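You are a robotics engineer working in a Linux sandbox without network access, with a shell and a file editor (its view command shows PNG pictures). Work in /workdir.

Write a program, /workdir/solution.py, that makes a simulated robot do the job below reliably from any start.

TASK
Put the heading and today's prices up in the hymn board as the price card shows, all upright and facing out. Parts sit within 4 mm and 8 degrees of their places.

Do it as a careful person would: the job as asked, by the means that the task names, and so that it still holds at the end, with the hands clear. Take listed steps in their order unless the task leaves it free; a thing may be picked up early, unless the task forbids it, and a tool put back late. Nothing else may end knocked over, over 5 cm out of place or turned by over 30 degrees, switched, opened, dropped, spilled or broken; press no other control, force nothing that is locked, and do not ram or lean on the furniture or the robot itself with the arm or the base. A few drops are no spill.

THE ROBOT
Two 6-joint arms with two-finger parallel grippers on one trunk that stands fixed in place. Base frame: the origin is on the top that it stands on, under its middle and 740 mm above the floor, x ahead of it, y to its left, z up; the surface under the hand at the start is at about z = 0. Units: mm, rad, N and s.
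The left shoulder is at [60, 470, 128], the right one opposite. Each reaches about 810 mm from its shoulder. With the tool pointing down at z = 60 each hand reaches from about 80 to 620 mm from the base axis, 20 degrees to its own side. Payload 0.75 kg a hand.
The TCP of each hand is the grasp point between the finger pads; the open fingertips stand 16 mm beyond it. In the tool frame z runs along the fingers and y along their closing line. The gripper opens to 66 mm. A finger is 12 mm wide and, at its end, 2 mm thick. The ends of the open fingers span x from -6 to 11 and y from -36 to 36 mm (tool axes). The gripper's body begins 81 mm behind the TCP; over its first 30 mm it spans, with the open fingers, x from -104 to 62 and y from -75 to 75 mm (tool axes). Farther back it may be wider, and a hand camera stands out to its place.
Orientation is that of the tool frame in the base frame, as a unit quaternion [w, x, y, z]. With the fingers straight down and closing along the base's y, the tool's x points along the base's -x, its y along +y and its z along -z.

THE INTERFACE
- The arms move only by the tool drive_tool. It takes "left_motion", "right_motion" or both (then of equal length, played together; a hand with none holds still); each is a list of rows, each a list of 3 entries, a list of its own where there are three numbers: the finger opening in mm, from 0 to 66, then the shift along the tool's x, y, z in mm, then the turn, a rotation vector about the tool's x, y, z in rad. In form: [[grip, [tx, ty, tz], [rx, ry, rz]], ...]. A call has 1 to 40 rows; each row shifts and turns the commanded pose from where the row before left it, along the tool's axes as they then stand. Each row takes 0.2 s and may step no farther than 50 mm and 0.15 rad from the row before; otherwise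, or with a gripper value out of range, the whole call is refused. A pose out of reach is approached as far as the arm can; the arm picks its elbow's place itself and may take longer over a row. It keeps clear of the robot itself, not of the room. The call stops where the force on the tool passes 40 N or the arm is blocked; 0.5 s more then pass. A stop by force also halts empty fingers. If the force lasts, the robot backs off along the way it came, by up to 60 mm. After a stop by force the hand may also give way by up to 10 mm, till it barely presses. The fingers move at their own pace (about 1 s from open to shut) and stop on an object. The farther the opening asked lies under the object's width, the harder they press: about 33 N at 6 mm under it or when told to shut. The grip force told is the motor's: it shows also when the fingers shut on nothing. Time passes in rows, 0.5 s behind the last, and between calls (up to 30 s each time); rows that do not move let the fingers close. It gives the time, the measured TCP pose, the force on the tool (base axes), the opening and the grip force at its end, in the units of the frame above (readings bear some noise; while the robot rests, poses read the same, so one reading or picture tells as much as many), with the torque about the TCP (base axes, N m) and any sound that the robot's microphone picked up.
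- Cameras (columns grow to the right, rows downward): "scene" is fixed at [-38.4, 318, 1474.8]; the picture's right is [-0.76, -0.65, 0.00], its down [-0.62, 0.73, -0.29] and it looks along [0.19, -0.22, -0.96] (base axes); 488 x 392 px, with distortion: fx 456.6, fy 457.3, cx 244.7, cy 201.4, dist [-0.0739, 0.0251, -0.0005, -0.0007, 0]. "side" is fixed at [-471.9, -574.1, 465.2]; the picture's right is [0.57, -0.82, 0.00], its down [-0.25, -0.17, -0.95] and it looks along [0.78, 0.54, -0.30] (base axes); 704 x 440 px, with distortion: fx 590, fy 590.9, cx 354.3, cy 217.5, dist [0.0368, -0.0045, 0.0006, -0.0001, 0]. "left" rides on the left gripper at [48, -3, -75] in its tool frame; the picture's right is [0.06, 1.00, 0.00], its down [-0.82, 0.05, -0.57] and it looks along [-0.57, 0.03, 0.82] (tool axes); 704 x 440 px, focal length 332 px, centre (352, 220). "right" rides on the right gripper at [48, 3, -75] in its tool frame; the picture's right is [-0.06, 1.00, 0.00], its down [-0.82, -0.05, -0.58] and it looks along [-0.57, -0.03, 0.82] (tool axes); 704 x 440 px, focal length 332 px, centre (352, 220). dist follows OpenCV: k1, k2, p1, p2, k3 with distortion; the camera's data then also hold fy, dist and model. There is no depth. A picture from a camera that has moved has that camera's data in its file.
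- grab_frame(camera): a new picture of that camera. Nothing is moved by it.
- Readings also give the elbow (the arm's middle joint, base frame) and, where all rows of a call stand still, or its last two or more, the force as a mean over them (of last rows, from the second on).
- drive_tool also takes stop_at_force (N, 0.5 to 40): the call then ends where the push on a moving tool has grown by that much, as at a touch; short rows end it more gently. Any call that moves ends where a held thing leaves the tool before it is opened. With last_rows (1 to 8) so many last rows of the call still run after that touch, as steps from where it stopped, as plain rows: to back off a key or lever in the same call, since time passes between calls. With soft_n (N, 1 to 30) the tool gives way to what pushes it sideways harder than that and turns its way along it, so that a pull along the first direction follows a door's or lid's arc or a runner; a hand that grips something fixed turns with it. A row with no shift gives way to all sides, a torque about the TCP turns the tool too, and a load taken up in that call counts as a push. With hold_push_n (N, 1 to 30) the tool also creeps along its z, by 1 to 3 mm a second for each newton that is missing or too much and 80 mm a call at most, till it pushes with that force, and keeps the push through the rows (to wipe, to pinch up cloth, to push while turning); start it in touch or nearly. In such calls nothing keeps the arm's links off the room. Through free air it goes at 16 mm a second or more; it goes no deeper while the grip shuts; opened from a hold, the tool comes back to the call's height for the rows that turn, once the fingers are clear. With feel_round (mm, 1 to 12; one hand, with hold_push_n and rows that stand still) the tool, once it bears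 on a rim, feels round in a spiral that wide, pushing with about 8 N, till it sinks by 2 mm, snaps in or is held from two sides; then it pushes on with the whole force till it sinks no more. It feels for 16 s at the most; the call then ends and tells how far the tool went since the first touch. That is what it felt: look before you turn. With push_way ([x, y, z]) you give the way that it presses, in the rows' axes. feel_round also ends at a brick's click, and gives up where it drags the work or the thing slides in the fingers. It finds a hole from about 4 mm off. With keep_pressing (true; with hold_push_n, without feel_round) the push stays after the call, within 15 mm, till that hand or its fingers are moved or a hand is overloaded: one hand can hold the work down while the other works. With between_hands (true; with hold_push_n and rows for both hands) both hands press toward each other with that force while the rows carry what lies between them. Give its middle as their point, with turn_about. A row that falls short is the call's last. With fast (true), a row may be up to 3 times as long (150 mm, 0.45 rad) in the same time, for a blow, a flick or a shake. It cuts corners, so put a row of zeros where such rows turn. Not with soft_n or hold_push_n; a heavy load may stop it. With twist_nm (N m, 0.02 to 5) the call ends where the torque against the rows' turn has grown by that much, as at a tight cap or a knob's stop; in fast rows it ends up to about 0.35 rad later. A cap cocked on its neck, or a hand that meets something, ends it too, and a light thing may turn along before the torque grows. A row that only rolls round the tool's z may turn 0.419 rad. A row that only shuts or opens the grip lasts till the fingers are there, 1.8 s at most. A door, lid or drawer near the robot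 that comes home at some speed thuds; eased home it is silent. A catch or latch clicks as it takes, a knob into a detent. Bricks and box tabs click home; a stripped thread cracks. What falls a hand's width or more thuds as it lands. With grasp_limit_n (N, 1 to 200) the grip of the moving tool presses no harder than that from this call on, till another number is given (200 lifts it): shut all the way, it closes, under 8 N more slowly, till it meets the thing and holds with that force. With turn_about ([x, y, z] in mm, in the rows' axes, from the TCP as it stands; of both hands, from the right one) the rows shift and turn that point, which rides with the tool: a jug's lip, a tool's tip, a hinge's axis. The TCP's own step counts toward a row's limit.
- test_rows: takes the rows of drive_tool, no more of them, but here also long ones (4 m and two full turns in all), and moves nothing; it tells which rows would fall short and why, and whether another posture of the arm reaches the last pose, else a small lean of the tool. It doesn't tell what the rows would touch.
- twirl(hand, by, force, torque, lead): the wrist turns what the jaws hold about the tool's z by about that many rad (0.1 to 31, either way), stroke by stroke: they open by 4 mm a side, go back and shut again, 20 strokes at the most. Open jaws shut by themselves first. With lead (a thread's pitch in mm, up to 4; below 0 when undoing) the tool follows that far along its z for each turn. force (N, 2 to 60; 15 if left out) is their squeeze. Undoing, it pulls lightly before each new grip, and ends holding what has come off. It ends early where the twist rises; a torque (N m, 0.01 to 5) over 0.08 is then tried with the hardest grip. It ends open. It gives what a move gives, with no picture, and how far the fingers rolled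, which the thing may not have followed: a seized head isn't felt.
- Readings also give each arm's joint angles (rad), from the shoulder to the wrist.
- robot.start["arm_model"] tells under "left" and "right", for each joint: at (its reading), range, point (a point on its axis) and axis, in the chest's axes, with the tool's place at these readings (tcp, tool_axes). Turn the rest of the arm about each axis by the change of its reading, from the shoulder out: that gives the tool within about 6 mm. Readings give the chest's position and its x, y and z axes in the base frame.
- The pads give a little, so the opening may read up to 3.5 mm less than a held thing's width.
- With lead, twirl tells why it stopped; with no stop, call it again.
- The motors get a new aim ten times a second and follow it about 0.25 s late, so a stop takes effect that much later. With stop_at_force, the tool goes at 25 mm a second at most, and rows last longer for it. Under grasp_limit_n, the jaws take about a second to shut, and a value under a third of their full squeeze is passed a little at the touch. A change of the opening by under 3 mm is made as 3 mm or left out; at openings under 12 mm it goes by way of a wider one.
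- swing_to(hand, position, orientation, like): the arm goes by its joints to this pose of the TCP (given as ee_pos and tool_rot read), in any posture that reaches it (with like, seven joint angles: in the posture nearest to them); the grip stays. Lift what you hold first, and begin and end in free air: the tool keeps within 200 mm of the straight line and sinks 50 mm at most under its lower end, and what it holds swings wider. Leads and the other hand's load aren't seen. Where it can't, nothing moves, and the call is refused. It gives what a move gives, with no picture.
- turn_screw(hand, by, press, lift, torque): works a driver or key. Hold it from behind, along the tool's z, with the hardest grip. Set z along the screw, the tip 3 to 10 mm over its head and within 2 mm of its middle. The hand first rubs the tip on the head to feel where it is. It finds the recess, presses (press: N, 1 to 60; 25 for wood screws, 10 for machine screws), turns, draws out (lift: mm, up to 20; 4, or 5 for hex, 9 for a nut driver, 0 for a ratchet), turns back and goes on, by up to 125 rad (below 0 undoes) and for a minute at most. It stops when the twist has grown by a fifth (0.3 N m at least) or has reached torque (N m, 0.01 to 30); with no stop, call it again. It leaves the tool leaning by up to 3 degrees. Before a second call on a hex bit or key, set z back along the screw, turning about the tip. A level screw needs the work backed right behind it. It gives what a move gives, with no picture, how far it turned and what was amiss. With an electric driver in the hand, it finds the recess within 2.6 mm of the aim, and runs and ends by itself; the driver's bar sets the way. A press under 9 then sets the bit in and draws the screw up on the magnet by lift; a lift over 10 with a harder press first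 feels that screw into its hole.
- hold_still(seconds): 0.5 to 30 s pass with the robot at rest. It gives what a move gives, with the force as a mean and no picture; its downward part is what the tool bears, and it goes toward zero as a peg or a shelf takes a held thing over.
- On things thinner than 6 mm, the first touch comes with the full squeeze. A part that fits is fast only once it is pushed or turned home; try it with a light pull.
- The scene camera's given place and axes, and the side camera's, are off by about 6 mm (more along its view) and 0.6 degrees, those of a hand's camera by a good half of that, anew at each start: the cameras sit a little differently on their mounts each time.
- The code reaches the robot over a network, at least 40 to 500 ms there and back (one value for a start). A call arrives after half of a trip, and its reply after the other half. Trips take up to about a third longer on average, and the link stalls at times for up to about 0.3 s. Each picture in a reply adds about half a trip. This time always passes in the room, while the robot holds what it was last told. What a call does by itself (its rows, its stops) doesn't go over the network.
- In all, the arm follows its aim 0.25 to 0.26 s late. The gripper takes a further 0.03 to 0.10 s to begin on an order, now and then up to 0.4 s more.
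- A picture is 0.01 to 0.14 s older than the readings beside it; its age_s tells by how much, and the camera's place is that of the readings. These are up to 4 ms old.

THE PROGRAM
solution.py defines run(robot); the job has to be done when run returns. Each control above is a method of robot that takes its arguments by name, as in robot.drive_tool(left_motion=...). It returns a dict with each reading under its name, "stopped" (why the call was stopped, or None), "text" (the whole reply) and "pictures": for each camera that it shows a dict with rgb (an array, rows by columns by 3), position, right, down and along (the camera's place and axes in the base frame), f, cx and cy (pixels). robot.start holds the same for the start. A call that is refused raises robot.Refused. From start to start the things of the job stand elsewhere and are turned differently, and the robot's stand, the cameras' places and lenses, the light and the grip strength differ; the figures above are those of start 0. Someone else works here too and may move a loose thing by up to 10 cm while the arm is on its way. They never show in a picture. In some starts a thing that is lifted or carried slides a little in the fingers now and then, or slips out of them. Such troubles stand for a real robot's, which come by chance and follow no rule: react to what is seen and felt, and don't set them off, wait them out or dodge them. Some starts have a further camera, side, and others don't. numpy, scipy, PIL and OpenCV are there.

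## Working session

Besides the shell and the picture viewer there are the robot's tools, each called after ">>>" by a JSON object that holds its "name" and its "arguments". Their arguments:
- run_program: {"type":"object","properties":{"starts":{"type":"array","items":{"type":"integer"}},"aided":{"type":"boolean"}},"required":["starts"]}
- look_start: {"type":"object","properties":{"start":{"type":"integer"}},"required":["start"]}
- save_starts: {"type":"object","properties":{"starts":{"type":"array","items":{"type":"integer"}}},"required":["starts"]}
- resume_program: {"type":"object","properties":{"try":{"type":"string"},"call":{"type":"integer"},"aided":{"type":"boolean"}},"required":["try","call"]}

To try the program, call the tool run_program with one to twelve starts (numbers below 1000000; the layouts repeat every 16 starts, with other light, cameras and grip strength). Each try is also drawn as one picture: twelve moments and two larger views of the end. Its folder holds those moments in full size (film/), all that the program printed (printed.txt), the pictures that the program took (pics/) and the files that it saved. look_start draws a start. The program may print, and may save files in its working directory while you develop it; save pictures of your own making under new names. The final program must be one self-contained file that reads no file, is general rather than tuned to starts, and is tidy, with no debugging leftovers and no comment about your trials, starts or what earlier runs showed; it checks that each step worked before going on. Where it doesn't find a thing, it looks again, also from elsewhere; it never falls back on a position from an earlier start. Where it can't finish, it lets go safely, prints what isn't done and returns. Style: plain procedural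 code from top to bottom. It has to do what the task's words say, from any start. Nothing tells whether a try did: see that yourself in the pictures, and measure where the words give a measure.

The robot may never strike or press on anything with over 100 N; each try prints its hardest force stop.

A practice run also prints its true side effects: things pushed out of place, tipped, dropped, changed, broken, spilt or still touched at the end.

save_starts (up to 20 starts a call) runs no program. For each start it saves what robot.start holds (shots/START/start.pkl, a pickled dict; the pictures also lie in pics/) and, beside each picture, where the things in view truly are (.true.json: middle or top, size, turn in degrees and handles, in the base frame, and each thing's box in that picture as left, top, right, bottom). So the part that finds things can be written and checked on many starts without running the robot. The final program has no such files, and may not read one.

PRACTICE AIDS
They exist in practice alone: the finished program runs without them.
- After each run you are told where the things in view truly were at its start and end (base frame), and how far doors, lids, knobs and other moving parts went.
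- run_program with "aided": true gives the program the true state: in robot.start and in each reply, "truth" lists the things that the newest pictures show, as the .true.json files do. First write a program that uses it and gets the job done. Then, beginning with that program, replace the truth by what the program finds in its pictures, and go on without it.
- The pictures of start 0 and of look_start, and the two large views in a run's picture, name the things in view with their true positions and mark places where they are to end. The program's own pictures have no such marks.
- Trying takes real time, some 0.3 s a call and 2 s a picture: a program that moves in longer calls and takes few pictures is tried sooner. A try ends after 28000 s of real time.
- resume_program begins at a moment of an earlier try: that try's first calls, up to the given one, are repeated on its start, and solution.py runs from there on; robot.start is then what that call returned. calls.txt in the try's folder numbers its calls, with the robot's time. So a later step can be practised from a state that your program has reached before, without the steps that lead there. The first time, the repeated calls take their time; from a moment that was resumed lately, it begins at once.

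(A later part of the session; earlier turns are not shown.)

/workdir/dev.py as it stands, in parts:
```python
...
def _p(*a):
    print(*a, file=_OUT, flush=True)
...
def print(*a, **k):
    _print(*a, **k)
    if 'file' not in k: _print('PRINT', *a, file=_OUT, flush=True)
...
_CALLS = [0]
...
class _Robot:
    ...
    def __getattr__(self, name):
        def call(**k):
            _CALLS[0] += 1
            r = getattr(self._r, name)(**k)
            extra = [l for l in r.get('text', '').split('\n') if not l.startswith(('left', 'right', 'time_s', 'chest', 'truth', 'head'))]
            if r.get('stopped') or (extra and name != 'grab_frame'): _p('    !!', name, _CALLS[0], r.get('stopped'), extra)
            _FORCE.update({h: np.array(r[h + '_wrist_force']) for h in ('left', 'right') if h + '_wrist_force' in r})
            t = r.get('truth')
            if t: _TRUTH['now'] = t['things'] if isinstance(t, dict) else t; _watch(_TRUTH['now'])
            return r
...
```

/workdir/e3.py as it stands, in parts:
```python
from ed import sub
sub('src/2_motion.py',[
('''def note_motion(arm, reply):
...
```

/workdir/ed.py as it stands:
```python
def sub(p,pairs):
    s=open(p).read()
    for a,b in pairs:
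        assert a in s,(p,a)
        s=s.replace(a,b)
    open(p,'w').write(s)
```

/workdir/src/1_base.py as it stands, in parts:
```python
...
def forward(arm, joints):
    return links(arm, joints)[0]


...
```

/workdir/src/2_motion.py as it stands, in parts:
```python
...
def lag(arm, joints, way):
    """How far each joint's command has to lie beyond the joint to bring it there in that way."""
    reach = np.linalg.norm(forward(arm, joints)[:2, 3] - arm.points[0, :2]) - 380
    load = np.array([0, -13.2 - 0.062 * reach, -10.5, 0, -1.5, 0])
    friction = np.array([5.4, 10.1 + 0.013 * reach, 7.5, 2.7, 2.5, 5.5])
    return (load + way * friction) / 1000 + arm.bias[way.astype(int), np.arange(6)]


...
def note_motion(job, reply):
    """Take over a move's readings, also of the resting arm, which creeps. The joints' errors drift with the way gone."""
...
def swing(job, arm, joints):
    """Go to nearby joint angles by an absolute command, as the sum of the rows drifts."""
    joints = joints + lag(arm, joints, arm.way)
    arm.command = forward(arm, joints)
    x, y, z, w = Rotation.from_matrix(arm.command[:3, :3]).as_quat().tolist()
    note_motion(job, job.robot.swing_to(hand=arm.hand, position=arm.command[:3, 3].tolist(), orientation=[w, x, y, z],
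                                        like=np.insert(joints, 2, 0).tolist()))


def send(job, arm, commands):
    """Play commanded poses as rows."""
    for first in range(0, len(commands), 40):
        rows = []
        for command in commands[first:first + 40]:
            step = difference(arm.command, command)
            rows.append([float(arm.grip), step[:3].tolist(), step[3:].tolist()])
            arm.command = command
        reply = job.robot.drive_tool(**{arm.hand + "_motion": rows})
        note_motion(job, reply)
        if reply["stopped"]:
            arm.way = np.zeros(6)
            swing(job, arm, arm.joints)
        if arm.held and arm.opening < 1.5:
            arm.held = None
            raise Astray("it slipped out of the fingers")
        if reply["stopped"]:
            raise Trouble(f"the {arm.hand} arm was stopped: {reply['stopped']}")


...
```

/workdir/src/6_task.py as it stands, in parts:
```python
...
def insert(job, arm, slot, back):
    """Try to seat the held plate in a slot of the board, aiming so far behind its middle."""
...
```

View /workdir/runs/021_start155/film.png

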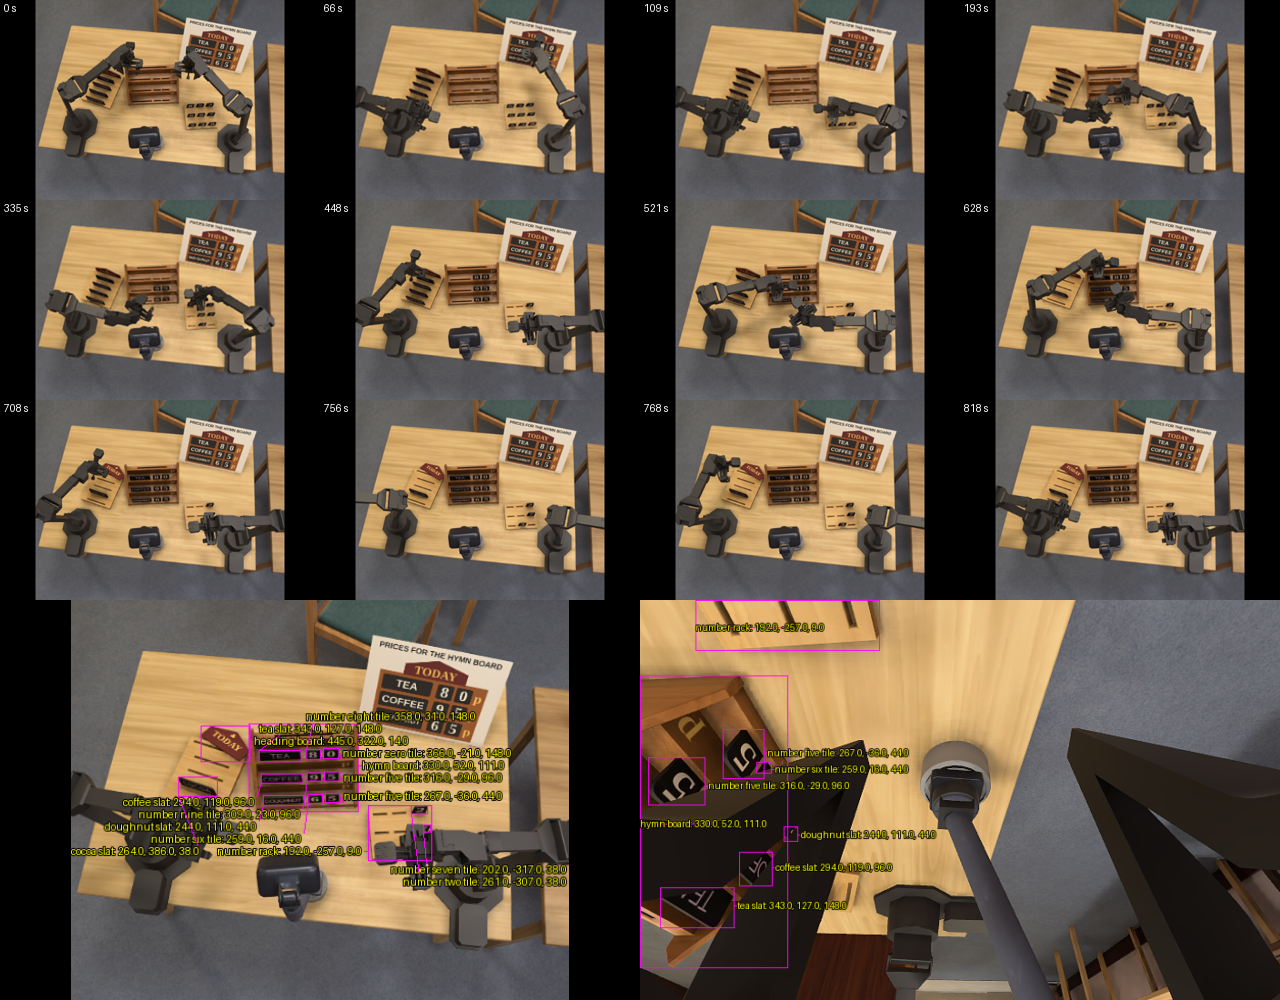

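```bash
cd /workdir && grep -n "== PLATE\|plate#" runs/021_start155/dev.txt | cut -c1-200; grep -n -B22 '!! drive_tool 410' runs/021_start155/dev.txt | cut -c1-220
```

```text
58:== PLATE tile [-60.   0.] -> [ 25. -75.  12.] tilt 0 call 53
74:  plate#17 True share 1.00 n 27 [ 0.2 -0.6] -0.0 number six tile true-est [-0.5 -0.4 -0.1] tilt 0/0.4
91:  plate#20 True share 1.00 n 23 [0.3 0.6] -0.3 number six tile true-est [-0.4 -0.5 -0.3] tilt 1/0.1
94:  plate#22 True share 1.00 n 64 [-0.2 -0.2] 0.2 number six tile true-est [-0.3 -0.8  0.2] tilt 0/0.2
95:== PLATE tile [-60. -60.] -> [ 77. -75.  12.] tilt 0 call 86
114:  plate#28 True share 1.00 n 26 [-0.6 -0.5] 0.3 number five tile true-est [ 0.1 -1.2  0.1] tilt 0/0.3
130:  plate#31 True share 1.00 n 25 [0.1 0.6] 0.9 number five tile true-est [-0.6 -1.1  0.4] tilt 0/0.8
133:  plate#33 True share 1.00 n 66 [ 0.3 -0. ] -0.0 number five tile true-est [-0.2 -1.   0. ] tilt 0/0.0
134:== PLATE tile [ 60. -60.] -> [ 25. -25.  64.] tilt 15 call 120
152:  plate#39 True share 1.00 n 24 [ 0.4 -0.6] 1.2 number nine tile true-est [-0.1 -1.3  0.7] tilt 0/1.6
170:  plate#42 True share 1.00 n 23 [0.1 0.1] 0.8 number nine tile true-est [ 0.3 -0.4 -0.1] tilt 0/0.7
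173:  plate#44 True share 1.00 n 65 [0.1 0.1] -0.2 number nine tile true-est [ 0.3 -0.3 -0.1] tilt 0/0.2
174:== PLATE tile [ 0. 60.] -> [ 77. -25.  64.] tilt 0 call 156
193:  plate#50 True share 1.00 n 25 [ 0.2 -0.1] 1.3 number five tile true-est [ 0.1 -1.  -0.1] tilt 0/1.4
214:  plate#53 True share 1.00 n 24 [0.6 0.2] 0.8 number five tile true-est [-0.5 -0.9  0.5] tilt 1/1.1
217:  plate#55 True share 1.00 n 66 [0.5 0.3] -0.2 number five tile true-est [ 0.3 -1.5 -0.3] tilt 0/0.2
218:== PLATE tile [-60.  60.] -> [ 25.  25. 116.] tilt 25 call 196
234:  plate#61 True share 1.00 n 27 [-0.2 -2.7] 0.4 number eight tile true-est [ 0.1 -0.5 -0. ] tilt 1/0.7
255:  plate#64 True share 1.00 n 27 [ 0.  -0.1] 0.4 number eight tile true-est [ 0.3 -0.9  0.2] tilt 0/0.6
258:  plate#66 True share 1.00 n 65 [-0.2  0.3] -0.3 number eight tile true-est [ 0.3 -0.6 -0.3] tilt 0/0.3
259:== PLATE tile [0. 0.] -> [ 77.  25. 116.] tilt 20 call 233
276:  plate#72 True share 1.00 n 31 [-0.2 -6.6] -0.3 number zero tile true-est [ 0.7 -1.2  0.4] tilt 1/0.2
295:  plate#75 True share 1.00 n 28 [0.7 0.4] -0.7 number zero tile true-est [ 0.3 -1.1  0. ] tilt 0/0.7
298:  plate#77 True share 1.00 n 61 [0.3 0.4] -0.1 number zero tile true-est [ 0.5 -0.9 -0.4] tilt 0/0.1
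317:== PLATE slat [0. 0.] -> [-72. -75.  12.] tilt 0 call 286
336:  plate#88 True share 0.99 n 328 [  2.7 -22.4] 5.6 doughnut slat true-est [ 0.3 -0.3 -0.3] tilt 6/5.9
356:  plate#91 True share 0.99 n 327 [1.  0.3] -0.4 doughnut slat true-est [-0.3 -0.1  0.3] tilt 0/0.2
359:  plate#93 True share 1.00 n 332 [ 0.1 -0.6] -0.1 doughnut slat true-est [ 0.2 -0.7  0.6] tilt 0/0.1
360:== PLATE slat [   0. -100.] -> [-72. -25.  64.] tilt 0 call 325
377:  plate#99 True share 1.00 n 209 [ 1.6 -4.1] 1.2 coffee slat true-est [0.4 0.4 0.2] tilt 1/1.4
398:  plate#102 True share 1.00 n 208 [ 0.2 -0. ] 0.2 coffee slat true-est [ 0.   0.1 -0.6] tilt 0/0.3
401:  plate#104 True share 1.00 n 253 [-0.1  0.1] -0.1 coffee slat true-est [ 0.3 -0.1 -0.1] tilt 0/0.1
402:== PLATE slat [ 0. 50.] -> [-72.  25. 116.] tilt 0 call 363
418:  plate#110 True share 1.00 n 79 [-0.4 -0.4] 0.1 tea slat true-est [-0.   0.3 -0.5] tilt 0/0.3
434:  plate#113 True share 1.00 n 76 [-0.2 -0. ] 0.5 tea slat true-est [ 0.6 -0.1 -0.2] tilt 0/0.3
437:  plate#115 True share 1.00 n 126 [-0.7 -0.1] 0.0 tea slat true-est [ 0.7 -0.4  0.1] tilt 0/0.0
438:== PLATE heading [  0. 100.] -> [  0.  75. 168.] tilt 30 call 395
462:  plate#121 False share 0.31 n 44 [-17.2 -15.3] -0.9 not seen
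466:  plate#123 False share 0.31 n 45 [ 21.6 -15.6] -1.4 not seen
427-    drive left 12 miss mm [-0.5 -1.   1.3] mrad [ 1.1 -6.2  5.1  2.6 -9.8 -4. ] way [ 1  1 -1 -1  1  1] F [-3.8  5.7 -1.9] op 5.0 call 387
428-   NOTE upright [-0.5 -0.2 -7.4] [-0.5 -0.7 -6.1] F [-6.1 -3.1 -1.9]
429-    drive left 6 miss mm [-0.6  0.1  3. ] mrad [ 1.5 -8.3  2.3 -1.4 -2.  -0.2] way [ 1  1  1 -1 -1  1] F [-1.   2.9  5.5] op 5.0 call 388
430-   NOTE down [  0.1  -0.2 -14.7] [  0.1  -0.4 -14. ] F [-3.  -0.6  5.5]
431-    drive left 2 miss mm [-0.4  0.4  0.3] mrad [-0.5 -5.2  6.9  1.5 -6.1 -1.5] way [-1  1 -1  1  1  1] F [-5.2  6.7 -2.9] op 5.0 call 389
432-   NOTE relax [ -0.2  -0.3 -14.3] [ -0.2  -0.4 -13.8] F [-7.3 -4.3 -2.9]
433-  track#112 right hymn board 0 True share 0.98 n 490 sur 0.3 at [   6.9 -141.3  281.8] jump [-0.  -0.  -0.2] [ 0. -0.  0.]
434-  plate#113 True share 1.00 n 76 [-0.2 -0. ] 0.5 tea slat true-est [ 0.6 -0.1 -0.2] tilt 0/0.3
435-    drive left 5 miss mm [-0.2  1.1 -2. ] mrad [-0.5 -2.3 10.  -1.1 -5.4  1.1] way [-1  1 -1  1  1  1] F [-4.5  5.5 -3.2] op 28.0 call 392
436-  track#114 right hymn board 0 True share 0.99 n 523 sur 0.2 at [   6.9 -141.2  281.7] jump [-0. -0. -0.] [ 0. -0. -0.]
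437-  plate#115 True share 1.00 n 126 [-0.7 -0.1] 0.0 tea slat true-est [ 0.7 -0.4  0.1] tilt 0/0.0
438-== PLATE heading [  0. 100.] -> [  0.  75. 168.] tilt 30 call 395
439-    drive left 28 miss mm [ 0.8  0.4 -0.4] mrad [ 1.5  1.2 -1.8 -5.4 -2.8 -1.1] way [-1  1  1  1 -1 -1] F [ 1.7 -0.4  2.4] op 66.0 call 396
440-    swing left moved [-0.5  0.6 -0.7] mrad [ 0.   0.7  1.3 -5.4 -4.  -6.2] way [-1  1  1  1 -1 -1]
441-  track#116 left slat rack 0 True share 0.90 n 121 sur 1.5 at [ -0.2  99.7 135.3] jump [ 0.8 -0.3 -1.5] [-0.2 -0.2  0.2]
442-    drive left 3 miss mm [ 0.7  1.7 -0.5] mrad [-2.1  1.1 -1.2 -5.8 -1.  -3.8] way [-1  1  1  1 -1 -1] F [ 0.7 -0.6  3.7] op 28.0 call 400
443-    drive left 4 miss mm [0.9 0.4 0.5] mrad [ 0.6  1.5 -5.5 -5.2  3.   8.2] way [ 1  1  1  1 -1 -1] F [1.  0.5 2.4] op 28.0 call 401
444-  track#117 left slat rack 0 True share 1.00 n 55 sur 0.5 at [ -0.4 100.5  76.3] jump [ 0.2 -0.2 -0.2] [-0.  -0.  -0.1]
445-    drive left 9 miss mm [ 1.4 -0.1 -1.1] mrad [ 0.8  8.1 -7.2 -2.4  2.7 -6.3] way [ 1 -1 -1 -1  1  1] F [ 0.6  0.6 -3.8] op 5.0 call 405
446-    drive right 5 miss mm [-0.5 -1.2  2. ] mrad [ 0.1 -3.3 -3.6  3.6  5.8 -0. ] way [-1 -1  1  1 -1 -1] F [0.9 7.8 3.2] op 66.0 call 407
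447-    swing right moved [ 0.1 -0.3 -0.1] mrad [-0.3 -4.3 -2.1  3.6  5.1 -0.1] way [-1 -1  1  1 -1 -1]
448-  track#118 right hymn board 0 True share 0.99 n 398 sur 1.1 at [ 82.7 -92.6 337.4] jump [ 0.2 -0.7  0.4] [-0.1  0.1  0. ]
449:    !! drive_tool 410 stopped in row 6 (left hand): the held thing left the tool; the commanded pose is now the measured one ['stopped in row 6 (left hand): the held thing left the tool; the commanded pose is now the
```

```bash
cd /workdir && cat > t_slides.py <<'E'
import glob,re,numpy as np,sys
def num(s): return np.array([float(x) for x in re.findall(r'-?\d+\.?\d*',s)])
tot={}; 
for d in sorted(glob.glob('runs/0*')):
    if int(d[5:8])<int(sys.argv[1]): continue
    try: L=open(d+'/dev.txt').read().split('\n')
    except: continue
    o=[]; n=0
    for l in L:
        l=l.strip()
        if l.startswith('== PLATE'): kind=l.split()[2]; n+=1; k=0; tot[kind]=tot.get(kind,0)+1
        elif l.startswith('plate#'):
            m=re.match(r'plate#(\d+) (\w+) share (\S+) n (\d+) \[(.*?)\] (\S+) (.*)',l)
            if not m: continue
            c=num(m[5]); k+=1
            if m[2]=='True' and (abs(c).max()>2.2 or abs(float(m[6]))>3): o.append('%d%s/%d:%.0f,%.0f,%.0f°'%(n,kind[0],k,c[0],c[1],float(m[6])))
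        elif 'left the tool' in l: o.append('%d%s OUT'%(n,kind[0]))
    if o: print(d[5:],n,' '.join(o))
print(tot)
E
python t_slides.py 8
```

```text
Traceback (most recent call last):
  File "/workdir/t_slides.py", line 16, in <module>
    if m[2]=='True' and (abs(c).max()>2.2 or abs(float(m[6]))>3): o.append('%d%s/%d:%.0f,%.0f,%.0f°'%(n,kind[0],k,c[0],c[1],float(m[6])))
                                                 ~~~~~^^^^^^
ValueError: could not convert string to float: '[-0.'
```

```bash
cd /workdir && python t_slides.py 11; ls runs | cut -c1-3 | uniq -c | tr '\n' ' '
```

```text
      1 002       1 003       3 004       3 005       3 006       1 007       3 008       4 009       8 010       6 011       4 012       6 013       6 014       6 016       6 020      12 021 Traceback (most recent call last):
  File "/workdir/t_slides.py", line 16, in <module>
    if m[2]=='True' and (abs(c).max()>2.2 or abs(float(m[6]))>3): o.append('%d%s/%d:%.0f,%.0f,%.0f°'%(n,kind[0],k,c[0],c[1],float(m[6])))
                                                 ~~~~~^^^^^^
ValueError: could not convert string to float: '[-0.'
```

```bash
cd /workdir && python t_slides.py 12
```

```text
Traceback (most recent call last):
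  File "/workdir/t_slides.py", line 16, in <module>
    if m[2]=='True' and (abs(c).max()>2.2 or abs(float(m[6]))>3): o.append('%d%s/%d:%.0f,%.0f,%.0f°'%(n,kind[0],k,c[0],c[1],float(m[6])))
                                                 ~~~~~^^^^^^
ValueError: could not convert string to float: '[-0.'
```

```bash
cd /workdir && sed -i "s/if not m: continue/if not m or '[' in m[6]: continue/" t_slides.py && python t_slides.py 9
```

```text
013_start11 11 1t/3:0,-3,-0° 3t/3:-0,-2,-0° 4t/3:1,-3,-0° 6t/3:-1,-2,-0° 8s/1:-2,-8,1° 8s/3:-1,-3,-0° 10s/3:0,-2,0° 11h/1:2,-4,-1° 11h/3:-1,-2,0°
013_start12 10 1t/3:0,-3,-0° 2t/3:-0,-2,-0° 4t/1:-0,-6,-1° 7s/3:0,-3,-0° 8s/3:-1,-3,-0° 9s/3:1,-2,0° 10h/3:-1,-3,-0°
013_start13 10 1t/3:-0,-2,0° 2t/3:0,-2,-0° 4t/2:1,-6,-1° 4t/3:-0,-3,0° 5t/3:1,-2,0° 6t/3:0,-3,0° 7s/3:0,-2,-0° 8s/3:-1,-2,-0° 9s/3:-0,-3,0° 10h/1:-1,-8,-1° 10h/3:-1,-3,-0°
013_start14 10 1t/3:-1,-2,-0° 2t/4:0,-2,-0° 3t/3:1,-3,0° 6t/5:-0,-2,0° 7s/3:0,-2,-0° 9s/3:0,-3,0° 10h/3:-1,-3,0°
013_start3 10 1t/3:-0,-3,0° 2t/3:-0,-2,0° 4t/5:0,-2,-0° 5t/3:1,-3,-0° 7s/3:-1,-3,-0° 9s/3:0,-2,-0° 10h/3:-1,-2,-0°
013_start5 10 1t/3:-0,-3,-0° 3t/3:0,-2,-0° 4t/1:0,-6,0° 7s/1:-1,-3,0° 7s/3:-2,-3,0° 9s/1:0,-5,1° 9s/3:0,-3,0° 10h/3:-0,-3,0°
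014_start15 10 5t/2:1,-3,-0° 9s/2:-0,0,7°
014_start17 10 1t/1:-0,-12,-1° 3t/1:0,-6,-1° 4t/1:0,-8,-0°
016_start19 10 9s/1:0,-4,0°
020_start26 10 9s/1:-1,-12,0° 10h/1:-2,1,0°
020_start28 10 5t/1:-0,-6,0° 9s/1:-0,-6,-0° 10h/1:-2,1,0°
021_start155 10 5t/1:-0,-3,0° 6t/1:-0,-7,-0° 7s/1:3,-22,6° 8s/1:2,-4,1° 10h OUT
021_start30 10 1t/1:-0,-6,-1° 2t/1:-0,-4,-0° 7s/1:-3,-7,2° 9s/1:-0,-11,2°
{'tile': 297, 'slat': 139, 'heading': 51}
```

```bash
cd /workdir && cp -r src src_v4 && cat > solution.py <<'E'
import numpy as np
from scipy.spatial.transform import Rotation
def R(r):
    w,x,y,z=r['left_tool_rot']; return Rotation.from_quat([x,y,z,w]).as_matrix()
def head(r):
    t=r.get('truth') or []
    t=t['things'] if isinstance(t,dict) else t
    return [(x['centre'],x.get('tilt')) for x in t if 'heading' in x['name']]
def run(robot):
    r=robot.grab_frame(camera='scene')
    print(r['time_s'],r['left_ee_pos'],r['left_opening'],head(r))
    for k in range(10):
        d=R(r).T@np.array([0,0,12.]) if k<10 else 0
        r=robot.drive_tool(left_motion=[[0,d.tolist(),[0,0,0]]]*2)
        s=r['stopped']
        r=robot.grab_frame(camera='left')
        print(r['time_s'],r['left_ee_pos'],r['left_opening'],r['left_grasp_force'],head(r),s)
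E
```

```text
(no output)
```

>>> {"name": "resume_program", "arguments": {"try": "021_start155", "call": 409, "aided": true}}

```text
start 155: the program crashed; ended at 651 s after 1 calls; force stops 0; side effects: price heading is still touched; picture: runs/022_start155/film.png
truly, at the start (base frame, mm): hymn board middle [330.0, 52.0, 111.0], turned -81.0 degrees; heading board middle [411.0, 352.0, 50.0], turned -103.0 degrees; tea slat middle [362.0, 363.0, 38.0], turned -103.0 degrees; number eight tile middle [241.0, -188.0, 38.0], turned -80.0 degrees; number zero tile middle [192.0, -257.0, 38.0], turned -80.0 degrees; coffee slat middle [216.0, 397.0, 38.0], turned -103.0 degrees; number nine tile middle [143.0, -326.0, 38.0], turned -80.0 degrees; number five tile middle [251.0, -247.0, 38.0], turned -80.0 degrees; doughnut slat middle [313.0, 374.0, 38.0], turned -103.0 degrees; number six tile middle [182.0, -198.0, 38.0], turned -80.0 degrees; number five tile middle [123.0, -208.0, 38.0], turned -80.0 degrees; number two tile middle [261.0, -306.0, 38.0], turned -80.0 degrees; number rack middle [192.0, -257.0, 9.0], turned -80.0 degrees; number seven tile middle [202.0, -316.0, 38.0], turned -80.0 degrees; cocoa slat middle [264.0, 386.0, 38.0], turned -103.0 degrees; number three tile middle [133.0, -267.0, 38.0], turned -80.0 degrees
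truly, at the end (base frame, mm): hymn board middle [330.0, 52.0, 111.0], turned -81.0 degrees; heading board middle [413.0, 352.0, 90.0], turned -104.0 degrees; tea slat middle [343.0, 127.0, 148.0], turned -82.0 degrees; number eight tile middle [358.0, 31.0, 148.0], turned -81.0 degrees; number zero tile middle [366.0, -21.0, 148.0], turned -82.0 degrees; coffee slat middle [294.0, 119.0, 96.0], turned -82.0 degrees; number nine tile middle [309.0, 23.0, 96.0], turned -81.0 degrees; number five tile middle [316.0, -29.0, 96.0], turned -82.0 degrees; doughnut slat middle [244.0, 111.0, 44.0], turned -82.0 degrees; number six tile middle [259.0, 16.0, 44.0], turned -81.0 degrees; number five tile middle [267.0, -36.0, 44.0], turned -81.0 degrees; slat rack middle [313.0, 375.0, 9.0], turned -103.0 degrees; cocoa slat middle [264.0, 386.0, 38.0], turned -103.0 degrees; number three tile middle [133.0, -267.0, 38.0], turned -81.0 degrees; number rack middle [192.0, -257.0, 9.0], turned -81.0 degrees; number two tile middle [261.0, -307.0, 38.0], turned -81.0 degrees
Traceback (most recent call last):
  File "solution.py", line 11, in run
    print(r['time_s'],r['left_ee_pos'],r['left_opening'],head(r))
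          ~^^^^^^^^^^
KeyError: 'time_s'
```

```bash
cd /workdir && cat > solution.py <<'E'
import numpy as np
from scipy.spatial.transform import Rotation
def R(r):
    w,x,y,z=r['left_tool_rot']; return Rotation.from_quat([x,y,z,w]).as_matrix()
def head(r):
    t=r.get('truth') or []
    t=t['things'] if isinstance(t,dict) else t
    return [(x['centre'],x.get('tilt')) for x in t if 'heading' in x['name']]
def run(robot):
    r=robot.drive_tool(left_motion=[[0,[0,0,0],[0,0,0]]])
    print(r['time_s'],r['left_ee_pos'],r['left_opening'],head(robot.grab_frame(camera='left')))
    for k in range(8):
        d=R(r).T@np.array([0,0,12.])
        r=robot.drive_tool(left_motion=[[0,d.tolist(),[0,0,0]]]*2)
        print(r['time_s'],r['left_ee_pos'],r['left_opening'],r['left_grasp_force'],head(robot.grab_frame(camera='left')),r['stopped'])
E
```

```text
(no output)
```

>>> {"name": "resume_program", "arguments": {"try": "021_start155", "call": 409, "aided": true}}

```text
start 155: the program ran to its end; ended at 663 s after 18 calls; force stops 0; side effects: none; picture: runs/023_start155/film.png
truly, at the start (base frame, mm): hymn board middle [330.0, 52.0, 111.0], turned -81.0 degrees; heading board middle [411.0, 352.0, 50.0], turned -103.0 degrees; tea slat middle [362.0, 363.0, 38.0], turned -103.0 degrees; number eight tile middle [241.0, -188.0, 38.0], turned -80.0 degrees; number zero tile middle [192.0, -257.0, 38.0], turned -80.0 degrees; coffee slat middle [216.0, 397.0, 38.0], turned -103.0 degrees; number nine tile middle [143.0, -326.0, 38.0], turned -80.0 degrees; number five tile middle [251.0, -247.0, 38.0], turned -80.0 degrees; doughnut slat middle [313.0, 374.0, 38.0], turned -103.0 degrees; number six tile middle [182.0, -198.0, 38.0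], turned -80.0 degrees; number five tile middle [123.0, -208.0, 38.0], turned -80.0 degrees; number two tile middle [261.0, -306.0, 38.0], turned -80.0 degrees; number rack middle [192.0, -257.0, 9.0], turned -80.0 degrees; number seven tile middle [202.0, -316.0, 38.0], turned -80.0 degrees; cocoa slat middle [264.0, 386.0, 38.0], turned -103.0 degrees; number three tile middle [133.0, -267.0, 38.0], turned -80.0 degrees
truly, at the end (base frame, mm): hymn board middle [330.0, 52.0, 111.0], turned -81.0 degrees; heading board middle [420.0, 374.0, 57.0], turned -103.0 degrees; tea slat middle [343.0, 127.0, 148.0], turned -82.0 degrees; number eight tile middle [358.0, 31.0, 148.0], turned -81.0 degrees; number zero tile middle [366.0, -21.0, 148.0], turned -82.0 degrees; coffee slat middle [294.0, 119.0, 96.0], turned -82.0 degrees; number nine tile middle [309.0, 23.0, 96.0], turned -81.0 degrees; number five tile middle [316.0, -29.0, 96.0], turned -82.0 degrees; doughnut slat middle [244.0, 111.0, 44.0], turned -82.0 degrees; number six tile middle [259.0, 16.0, 44.0], turned -81.0 degrees; number five tile middle [267.0, -36.0, 44.0], turned -81.0 degrees; cocoa slat middle [264.0, 386.0, 38.0], turned -103.0 degrees; slat rack middle [313.0, 374.0, 9.0], turned -103.0 degrees; number three tile middle [133.0, -267.0, 38.0], turned -81.0 degrees; number rack middle [192.0, -257.0, 9.0], turned -81.0 degrees; number two tile middle [261.0, -307.0, 38.0], turned -81.0 degrees
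651.3 [408.5, 353.1, 110.0] 5.0 [([413.0, 352.0, 90.0], 1)]
652.5 [406.6, 353.0, 130.8] 5.0 22.1 [([411.0, 352.0, 111.0], 0)] None
654.5 [407.1, 352.9, 157.3] 0.0 17.6 [([420.0, 374.0, 57.0], 8)] stopped in row 2 (left hand): the held thing left the tool; the commanded pose is now the measured one
656.0 [405.7, 352.4, 173.5] 0.0 17.5 [([420.0, 374.0, 57.0], 8)] None
657.3 [405.6, 352.2, 196.4] 0.0 16.9 [([420.0, 374.0, 57.0], 8)] None
658.6 [406.0, 351.8, 220.7] 0.0 16.9 [([420.0, 374.0, 57.0], 8)] None
659.9 [406.1, 352.3, 246.0] 0.0 17.5 [([420.0, 374.0, 57.0], 8)] None
661.1 [404.5, 352.9, 269.9] 0.0 17.1 [([420.0, 374.0, 57.0], 8)] None
662.4 [402.3, 353.6, 297.1] 0.0 16.7 [([420.0, 374.0, 57.0], 8)] None
```

```bash
cd /workdir && cat > solution.py <<'E'
import numpy as np
from scipy.spatial.transform import Rotation
def R(r):
    w,x,y,z=r['left_tool_rot']; return Rotation.from_quat([x,y,z,w]).as_matrix()
def head(r):
    t=r.get('truth') or []
    t=t['things'] if isinstance(t,dict) else t
    return [(x['centre'],x.get('tilt')) for x in t if 'heading' in x['name']]
def run(robot):
    r=robot.drive_tool(left_motion=[[28,[0,0,0],[0,0,0]]])
    r=robot.drive_tool(left_motion=[[28,(R(r).T@[0,0,-8.]).tolist(),[0,0,0]]]*2)
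    r=robot.drive_tool(left_motion=[[0,[0,0,0],[0,0,0]]]*3)
    print(r['time_s'],r['left_ee_pos'],r['left_opening'],head(robot.grab_frame(camera='left')))
    for k in range(18):
        d=R(r).T@np.array([0,0,8.])
        r=robot.drive_tool(left_motion=[[0,d.tolist(),[0,0,0]]])
        print(r['time_s'],r['left_ee_pos'],r['left_opening'],r['left_grasp_force'],head(robot.grab_frame(camera='left')),r['stopped'])
E
```

```text
(no output)
```

>>> {"name": "resume_program", "arguments": {"try": "021_start155", "call": 402, "aided": true}}

```text
start 155: the program ran to its end; ended at 665 s after 40 calls; force stops 0; side effects: none; picture: runs/024_start155/film.png
truly, at the start (base frame, mm): hymn board middle [330.0, 52.0, 111.0], turned -81.0 degrees; heading board middle [411.0, 352.0, 50.0], turned -103.0 degrees; tea slat middle [362.0, 363.0, 38.0], turned -103.0 degrees; number eight tile middle [241.0, -188.0, 38.0], turned -80.0 degrees; number zero tile middle [192.0, -257.0, 38.0], turned -80.0 degrees; coffee slat middle [216.0, 397.0, 38.0], turned -103.0 degrees; number nine tile middle [143.0, -326.0, 38.0], turned -80.0 degrees; number five tile middle [251.0, -247.0, 38.0], turned -80.0 degrees; doughnut slat middle [313.0, 374.0, 38.0], turned -103.0 degrees; number six tile middle [182.0, -198.0, 38.0], turned -80.0 degrees; number five tile middle [123.0, -208.0, 38.0], turned -80.0 degrees; number two tile middle [261.0, -306.0, 38.0], turned -80.0 degrees; number rack middle [192.0, -257.0, 9.0], turned -80.0 degrees; number seven tile middle [202.0, -316.0, 38.0], turned -80.0 degrees; cocoa slat middle [264.0, 386.0, 38.0], turned -103.0 degrees; number three tile middle [133.0, -267.0, 38.0], turned -80.0 degrees
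truly, at the end (base frame, mm): hymn board middle [330.0, 52.0, 111.0], turned -81.0 degrees; heading board middle [451.0, 334.0, 13.0], turned -106.0 degrees; tea slat middle [343.0, 127.0, 148.0], turned -82.0 degrees; number eight tile middle [358.0, 31.0, 148.0], turned -81.0 degrees; number zero tile middle [366.0, -21.0, 148.0], turned -82.0 degrees; coffee slat middle [294.0, 119.0, 96.0], turned -82.0 degrees; number nine tile middle [309.0, 23.0, 96.0], turned -81.0 degrees; number five tile middle [316.0, -29.0, 96.0], turned -82.0 degrees; doughnut slat middle [244.0, 111.0, 44.0], turned -82.0 degrees; number six tile middle [259.0, 16.0, 44.0], turned -81.0 degrees; number five tile middle [267.0, -36.0, 44.0], turned -81.0 degrees; slat rack middle [309.0, 375.0, 9.0], turned -104.0 degrees; cocoa slat middle [260.0, 387.0, 38.0], turned -104.0 degrees; number three tile middle [133.0, -267.0, 38.0], turned -81.0 degrees; number rack middle [192.0, -257.0, 9.0], turned -81.0 degrees; number two tile middle [261.0, -307.0, 38.0], turned -81.0 degrees
645.0 [405.5, 353.2, 53.8] 5.0 [([411.0, 352.0, 50.0], 0)]
646.0 [402.9, 352.9, 54.7] 5.0 22.2 [([408.0, 351.0, 51.0], 0)] None
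647.2 [400.3, 353.3, 58.9] 5.0 22.3 [([405.0, 351.0, 55.0], 0)] None
648.3 [399.2, 353.0, 66.2] 5.0 22.0 [([404.0, 351.0, 62.0], 1)] None
649.4 [399.1, 353.0, 75.8] 5.0 22.1 [([404.0, 351.0, 72.0], 1)] None
650.5 [399.2, 352.9, 81.8] 5.0 22.0 [([404.0, 351.0, 78.0], 1)] None
651.5 [399.1, 352.7, 89.9] 5.0 22.0 [([403.0, 351.0, 87.0], 1)] None
652.6 [399.3, 352.2, 97.3] 5.0 21.8 [([404.0, 351.0, 94.0], 1)] None
653.6 [399.3, 352.1, 106.5] 5.0 21.8 [([403.0, 351.0, 103.0], 1)] None
654.7 [398.6, 352.2, 115.3] 5.0 21.5 [([403.0, 351.0, 112.0], 1)] None
655.8 [397.8, 352.2, 123.1] 6.2 0.5 [([399.0, 348.0, 62.0], 1)] None
657.2 [398.0, 352.2, 125.6] 0.0 17.2 [([451.0, 334.0, 13.0], 103)] stopped in row 1 (left hand): the held thing left the tool; the commanded pose is now the measured one
658.3 [395.5, 351.9, 128.0] 0.0 17.6 [([451.0, 334.0, 13.0], 103)] None
659.4 [395.8, 352.0, 135.1] 0.0 17.0 [([451.0, 334.0, 13.0], 103)] None
660.5 [395.4, 351.9, 142.7] 0.0 17.4 [([451.0, 334.0, 13.0], 103)] None
661.6 [394.4, 351.9, 150.8] 0.0 16.6 [([451.0, 334.0, 13.0], 103)] None
662.7 [395.8, 351.7, 157.7] 0.0 16.9 [([451.0, 334.0, 13.0], 103)] None
663.8 [395.7, 351.5, 165.2] 0.0 17.6 [([451.0, 334.0, 13.0], 103)] None
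664.9 [396.0, 351.6, 174.4] 0.0 17.2 [([451.0, 334.0, 13.0], 103)] None
```

```bash
cd /workdir && cat ed.py && python - <<'E'
from ed import sub
sub('src/2_motion.py',[('''    joints = joints + lag(arm, joints, arm.way)
    arm.command = forward(arm, joints)
    x, y, z, w = Rotation.from_matrix(arm.command[:3, :3]).as_quat().tolist()
    note_motion(job, job.robot.swing_to(hand=arm.hand, position=arm.command[:3, 3].tolist(), orientation=[w, x, y, z],
                                        like=np.insert(joints, 2, 0).tolist()))
''','''    joints = joints + lag(arm, joints, arm.way)
    command = forward(arm, joints)
    x, y, z, w = Rotation.from_matrix(command[:3, :3]).as_quat().tolist()
    with suppress(job.robot.Refused):
        note_motion(job, job.robot.swing_to(hand=arm.hand, position=command[:3, 3].tolist(), orientation=[w, x, y, z],
                                            like=np.insert(joints, 2, 0).tolist()))
        arm.command = command
'''),
('''            arm.way = np.zeros(6)
            swing''','''            arm.way, arm.command = np.zeros(6), arm.read
            swing''')])
sub('dev.py',[('''            r = getattr(self._r, name)(**k)
''','''            try: r = getattr(self._r, name)(**k)
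            except self.Refused as e:
                _p('    !! REFUSED', name, _CALLS[0], e, k if name == 'swing_to' else ''); raise
''')])
E
sh mk.sh; grep -n -B6 -A3 "found no way" runs/021_start147/dev.txt runs/021_start105/dev.txt runs/021_start153/dev.txt | cut -c1-230
```

```text
def sub(p,pairs):
    s=open(p).read()
    for a,b in pairs:
        assert a in s,(p,a)
        s=s.replace(a,b)
    open(p,'w').write(s)
runs/021_start147/dev.txt-1-    swing left moved [-1.1  1.1 36.3] mrad [-0.8 -7.7  7.   2.7 -2.4 -1.8] way [0 0 0 0 0 0]
runs/021_start147/dev.txt:2:PRINT it found no way there; nothing moved
runs/021_start147/dev.txt-3-    drive left 26 miss mm [ 2.1 -1.1 -0.3] mrad [-10.9  -1.5   2.8   1.7  -6.6  -8.4] way [ 1 -1  1 -1 -1 -1] F [-0.3 -3.2  3.6] op 66.0 call 3
runs/021_start147/dev.txt-4-    swing left moved [-1.1  0.7  0.3] mrad [-6.6 -3.8  3.5  2.6 -6.5 -9.7] way [ 1 -1  1 -1 -1 -1]
runs/021_start147/dev.txt-5-    drive right 28 miss mm [  0.7   1.  -30.4] mrad [ -4.5 -12.6 111.    1.  -95.2  -0.4] way [ 1 -1  1 -1 -1 -1] F [-0.9  4.   3.5] op 66.0 call 5
--
runs/021_start105/dev.txt-313-  track#84 left slat rack 0 True share 1.00 n 60 sur 0.5 at [ 0.2 -0.9 57.7] jump [ 0.1 -0.2 -0. ] [-0. -0.  0.]
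runs/021_start105/dev.txt-314-    drive left 9 miss mm [ 1.7 -0.5 -0.3] mrad [-2.1  7.7 -6.7  1.9  1.2 -6.3] way [-1 -1 -1  1  1 -1] F [ 0.6  0.6 -4. ] op 4.8 call 287
runs/021_start105/dev.txt-315-    drive right 18 miss mm [ 1.7 -0.7  5.7] mrad [ -3.6 -12.1   2.3  -0.3  -6.6   4.2] way [-1  1 -1 -1 -1  1] F [ 0.2 -3.  -0.4] op 65.8 call 289
runs/021_start105/dev.txt-316-    swing right moved [0.  0.3 0. ] mrad [ -2.7 -11.3   1.9  -3.2  -7.    7.7] way [-1  1 -1 -1 -1  1]
runs/021_start105/dev.txt-317-  track#85 right hymn board 0 True share 0.99 n 754 sur 0.8 at [  40.7 -147.   242.8] jump [0.2 0.7 1.2] [ 0.  0. -0.]
runs/021_start105/dev.txt-318-    drive left 30 miss mm [ 1.3 -1.4  0.8] mrad [ 0.2 -0.2 -2.3 -5.2 -4.6  5.1] way [ 1  1 -1 -1 -1  1] F [-1.2  6.3 -0.8] op 4.8 call 292
runs/021_start105/dev.txt:319:PRINT place: it found no way there; nothing moved
runs/021_start105/dev.txt-320-    drive right 11 miss mm [-1.  -0.7  0.7] mrad [-1.  -5.7  5.5  8.1 -5.1 -3.8] way [-1  1 -1  1  1 -1] F [-0.5 -8.8 -3.9] op 65.8 call 295
runs/021_start105/dev.txt-321-    drive right 18 miss mm [0.8 1.5 0.2] mrad [-6.4  2.  -1.5  2.6 -4.5  0. ] way [ 1 -1  1  1  1 -1] F [-0.6  4.3  3.6] op 65.8 call 296
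runs/021_start105/dev.txt-322-    swing right moved [-0.2 -0.4  0. ] mrad [-5.4  0.8 -0.7  2.7 -4.2 -1.8] way [ 1 -1  1  1  1 -1]
--
runs/021_start153/dev.txt-312-  track#84 left slat rack 0 True share 1.00 n 58 sur 0.8 at [ 0.1 -0.4 57.3] jump [ 0.1 -0.1  0.1] [-0.   0.  -0.1]
runs/021_start153/dev.txt-313-    drive left 9 miss mm [ 0.2 -0.8  0.1] mrad [ 2.4 -4.9  4.6 -0.2 -9.6  6.5] way [ 1 -1 -1  1  1  1] F [-0.2 -0.2 -4.3] op 5.0 call 288
runs/021_start153/dev.txt-314-    drive right 18 miss mm [ 1.6 -0.2  3. ] mrad [-4.8 -3.  -5.5  4.9  2.9  4.6] way [-1  1 -1 -1 -1  1] F [ 0.4 -7.1 -3. ] op 66.1 call 290
runs/021_start153/dev.txt-315-    swing right moved [ 0.1  0.  -0.5] mrad [-4.  -0.4 -7.9  2.7  6.9  6.9] way [-1  1 -1 -1 -1  1]
runs/021_start153/dev.txt-316-  track#85 right hymn board 0 True share 1.00 n 768 sur 1.5 at [  40.4 -146.8  240. ] jump [-0.3  1.3  1.8] [-0.1  0.1  0. ]
runs/021_start153/dev.txt-317-    drive left 30 miss mm [-0.5 -2.  -0.6] mrad [ 4.8  2.9 -1.3 -4.  -6.6 10.8] way [ 1  1 -1 -1 -1  1] F [-0.3  3.7 -1.2] op 5.0 call 293
runs/021_start153/dev.txt:318:PRINT place: it found no way there; nothing moved
runs/021_start153/dev.txt-319-scene hymn board None 0.20 0.26 call 295
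runs/021_start153/dev.txt-320-    drive right 11 miss mm [-0.6 -1.8  0.4] mrad [-1.7 -5.7  4.8  8.2  1.4 -6. ] way [-1  1 -1  1  1 -1] F [-0.4 -7.9 -5.2] op 66.1 call 296
runs/021_start153/dev.txt-321-    drive right 18 miss mm [-0.1 -0.3  1.4] mrad [-4.5  1.8 -6.5  6.5  7.3 -4.7] way [ 1 -1  1  1  1 -1] F [0.6 4.  3.7] op 66.1 call 297
```

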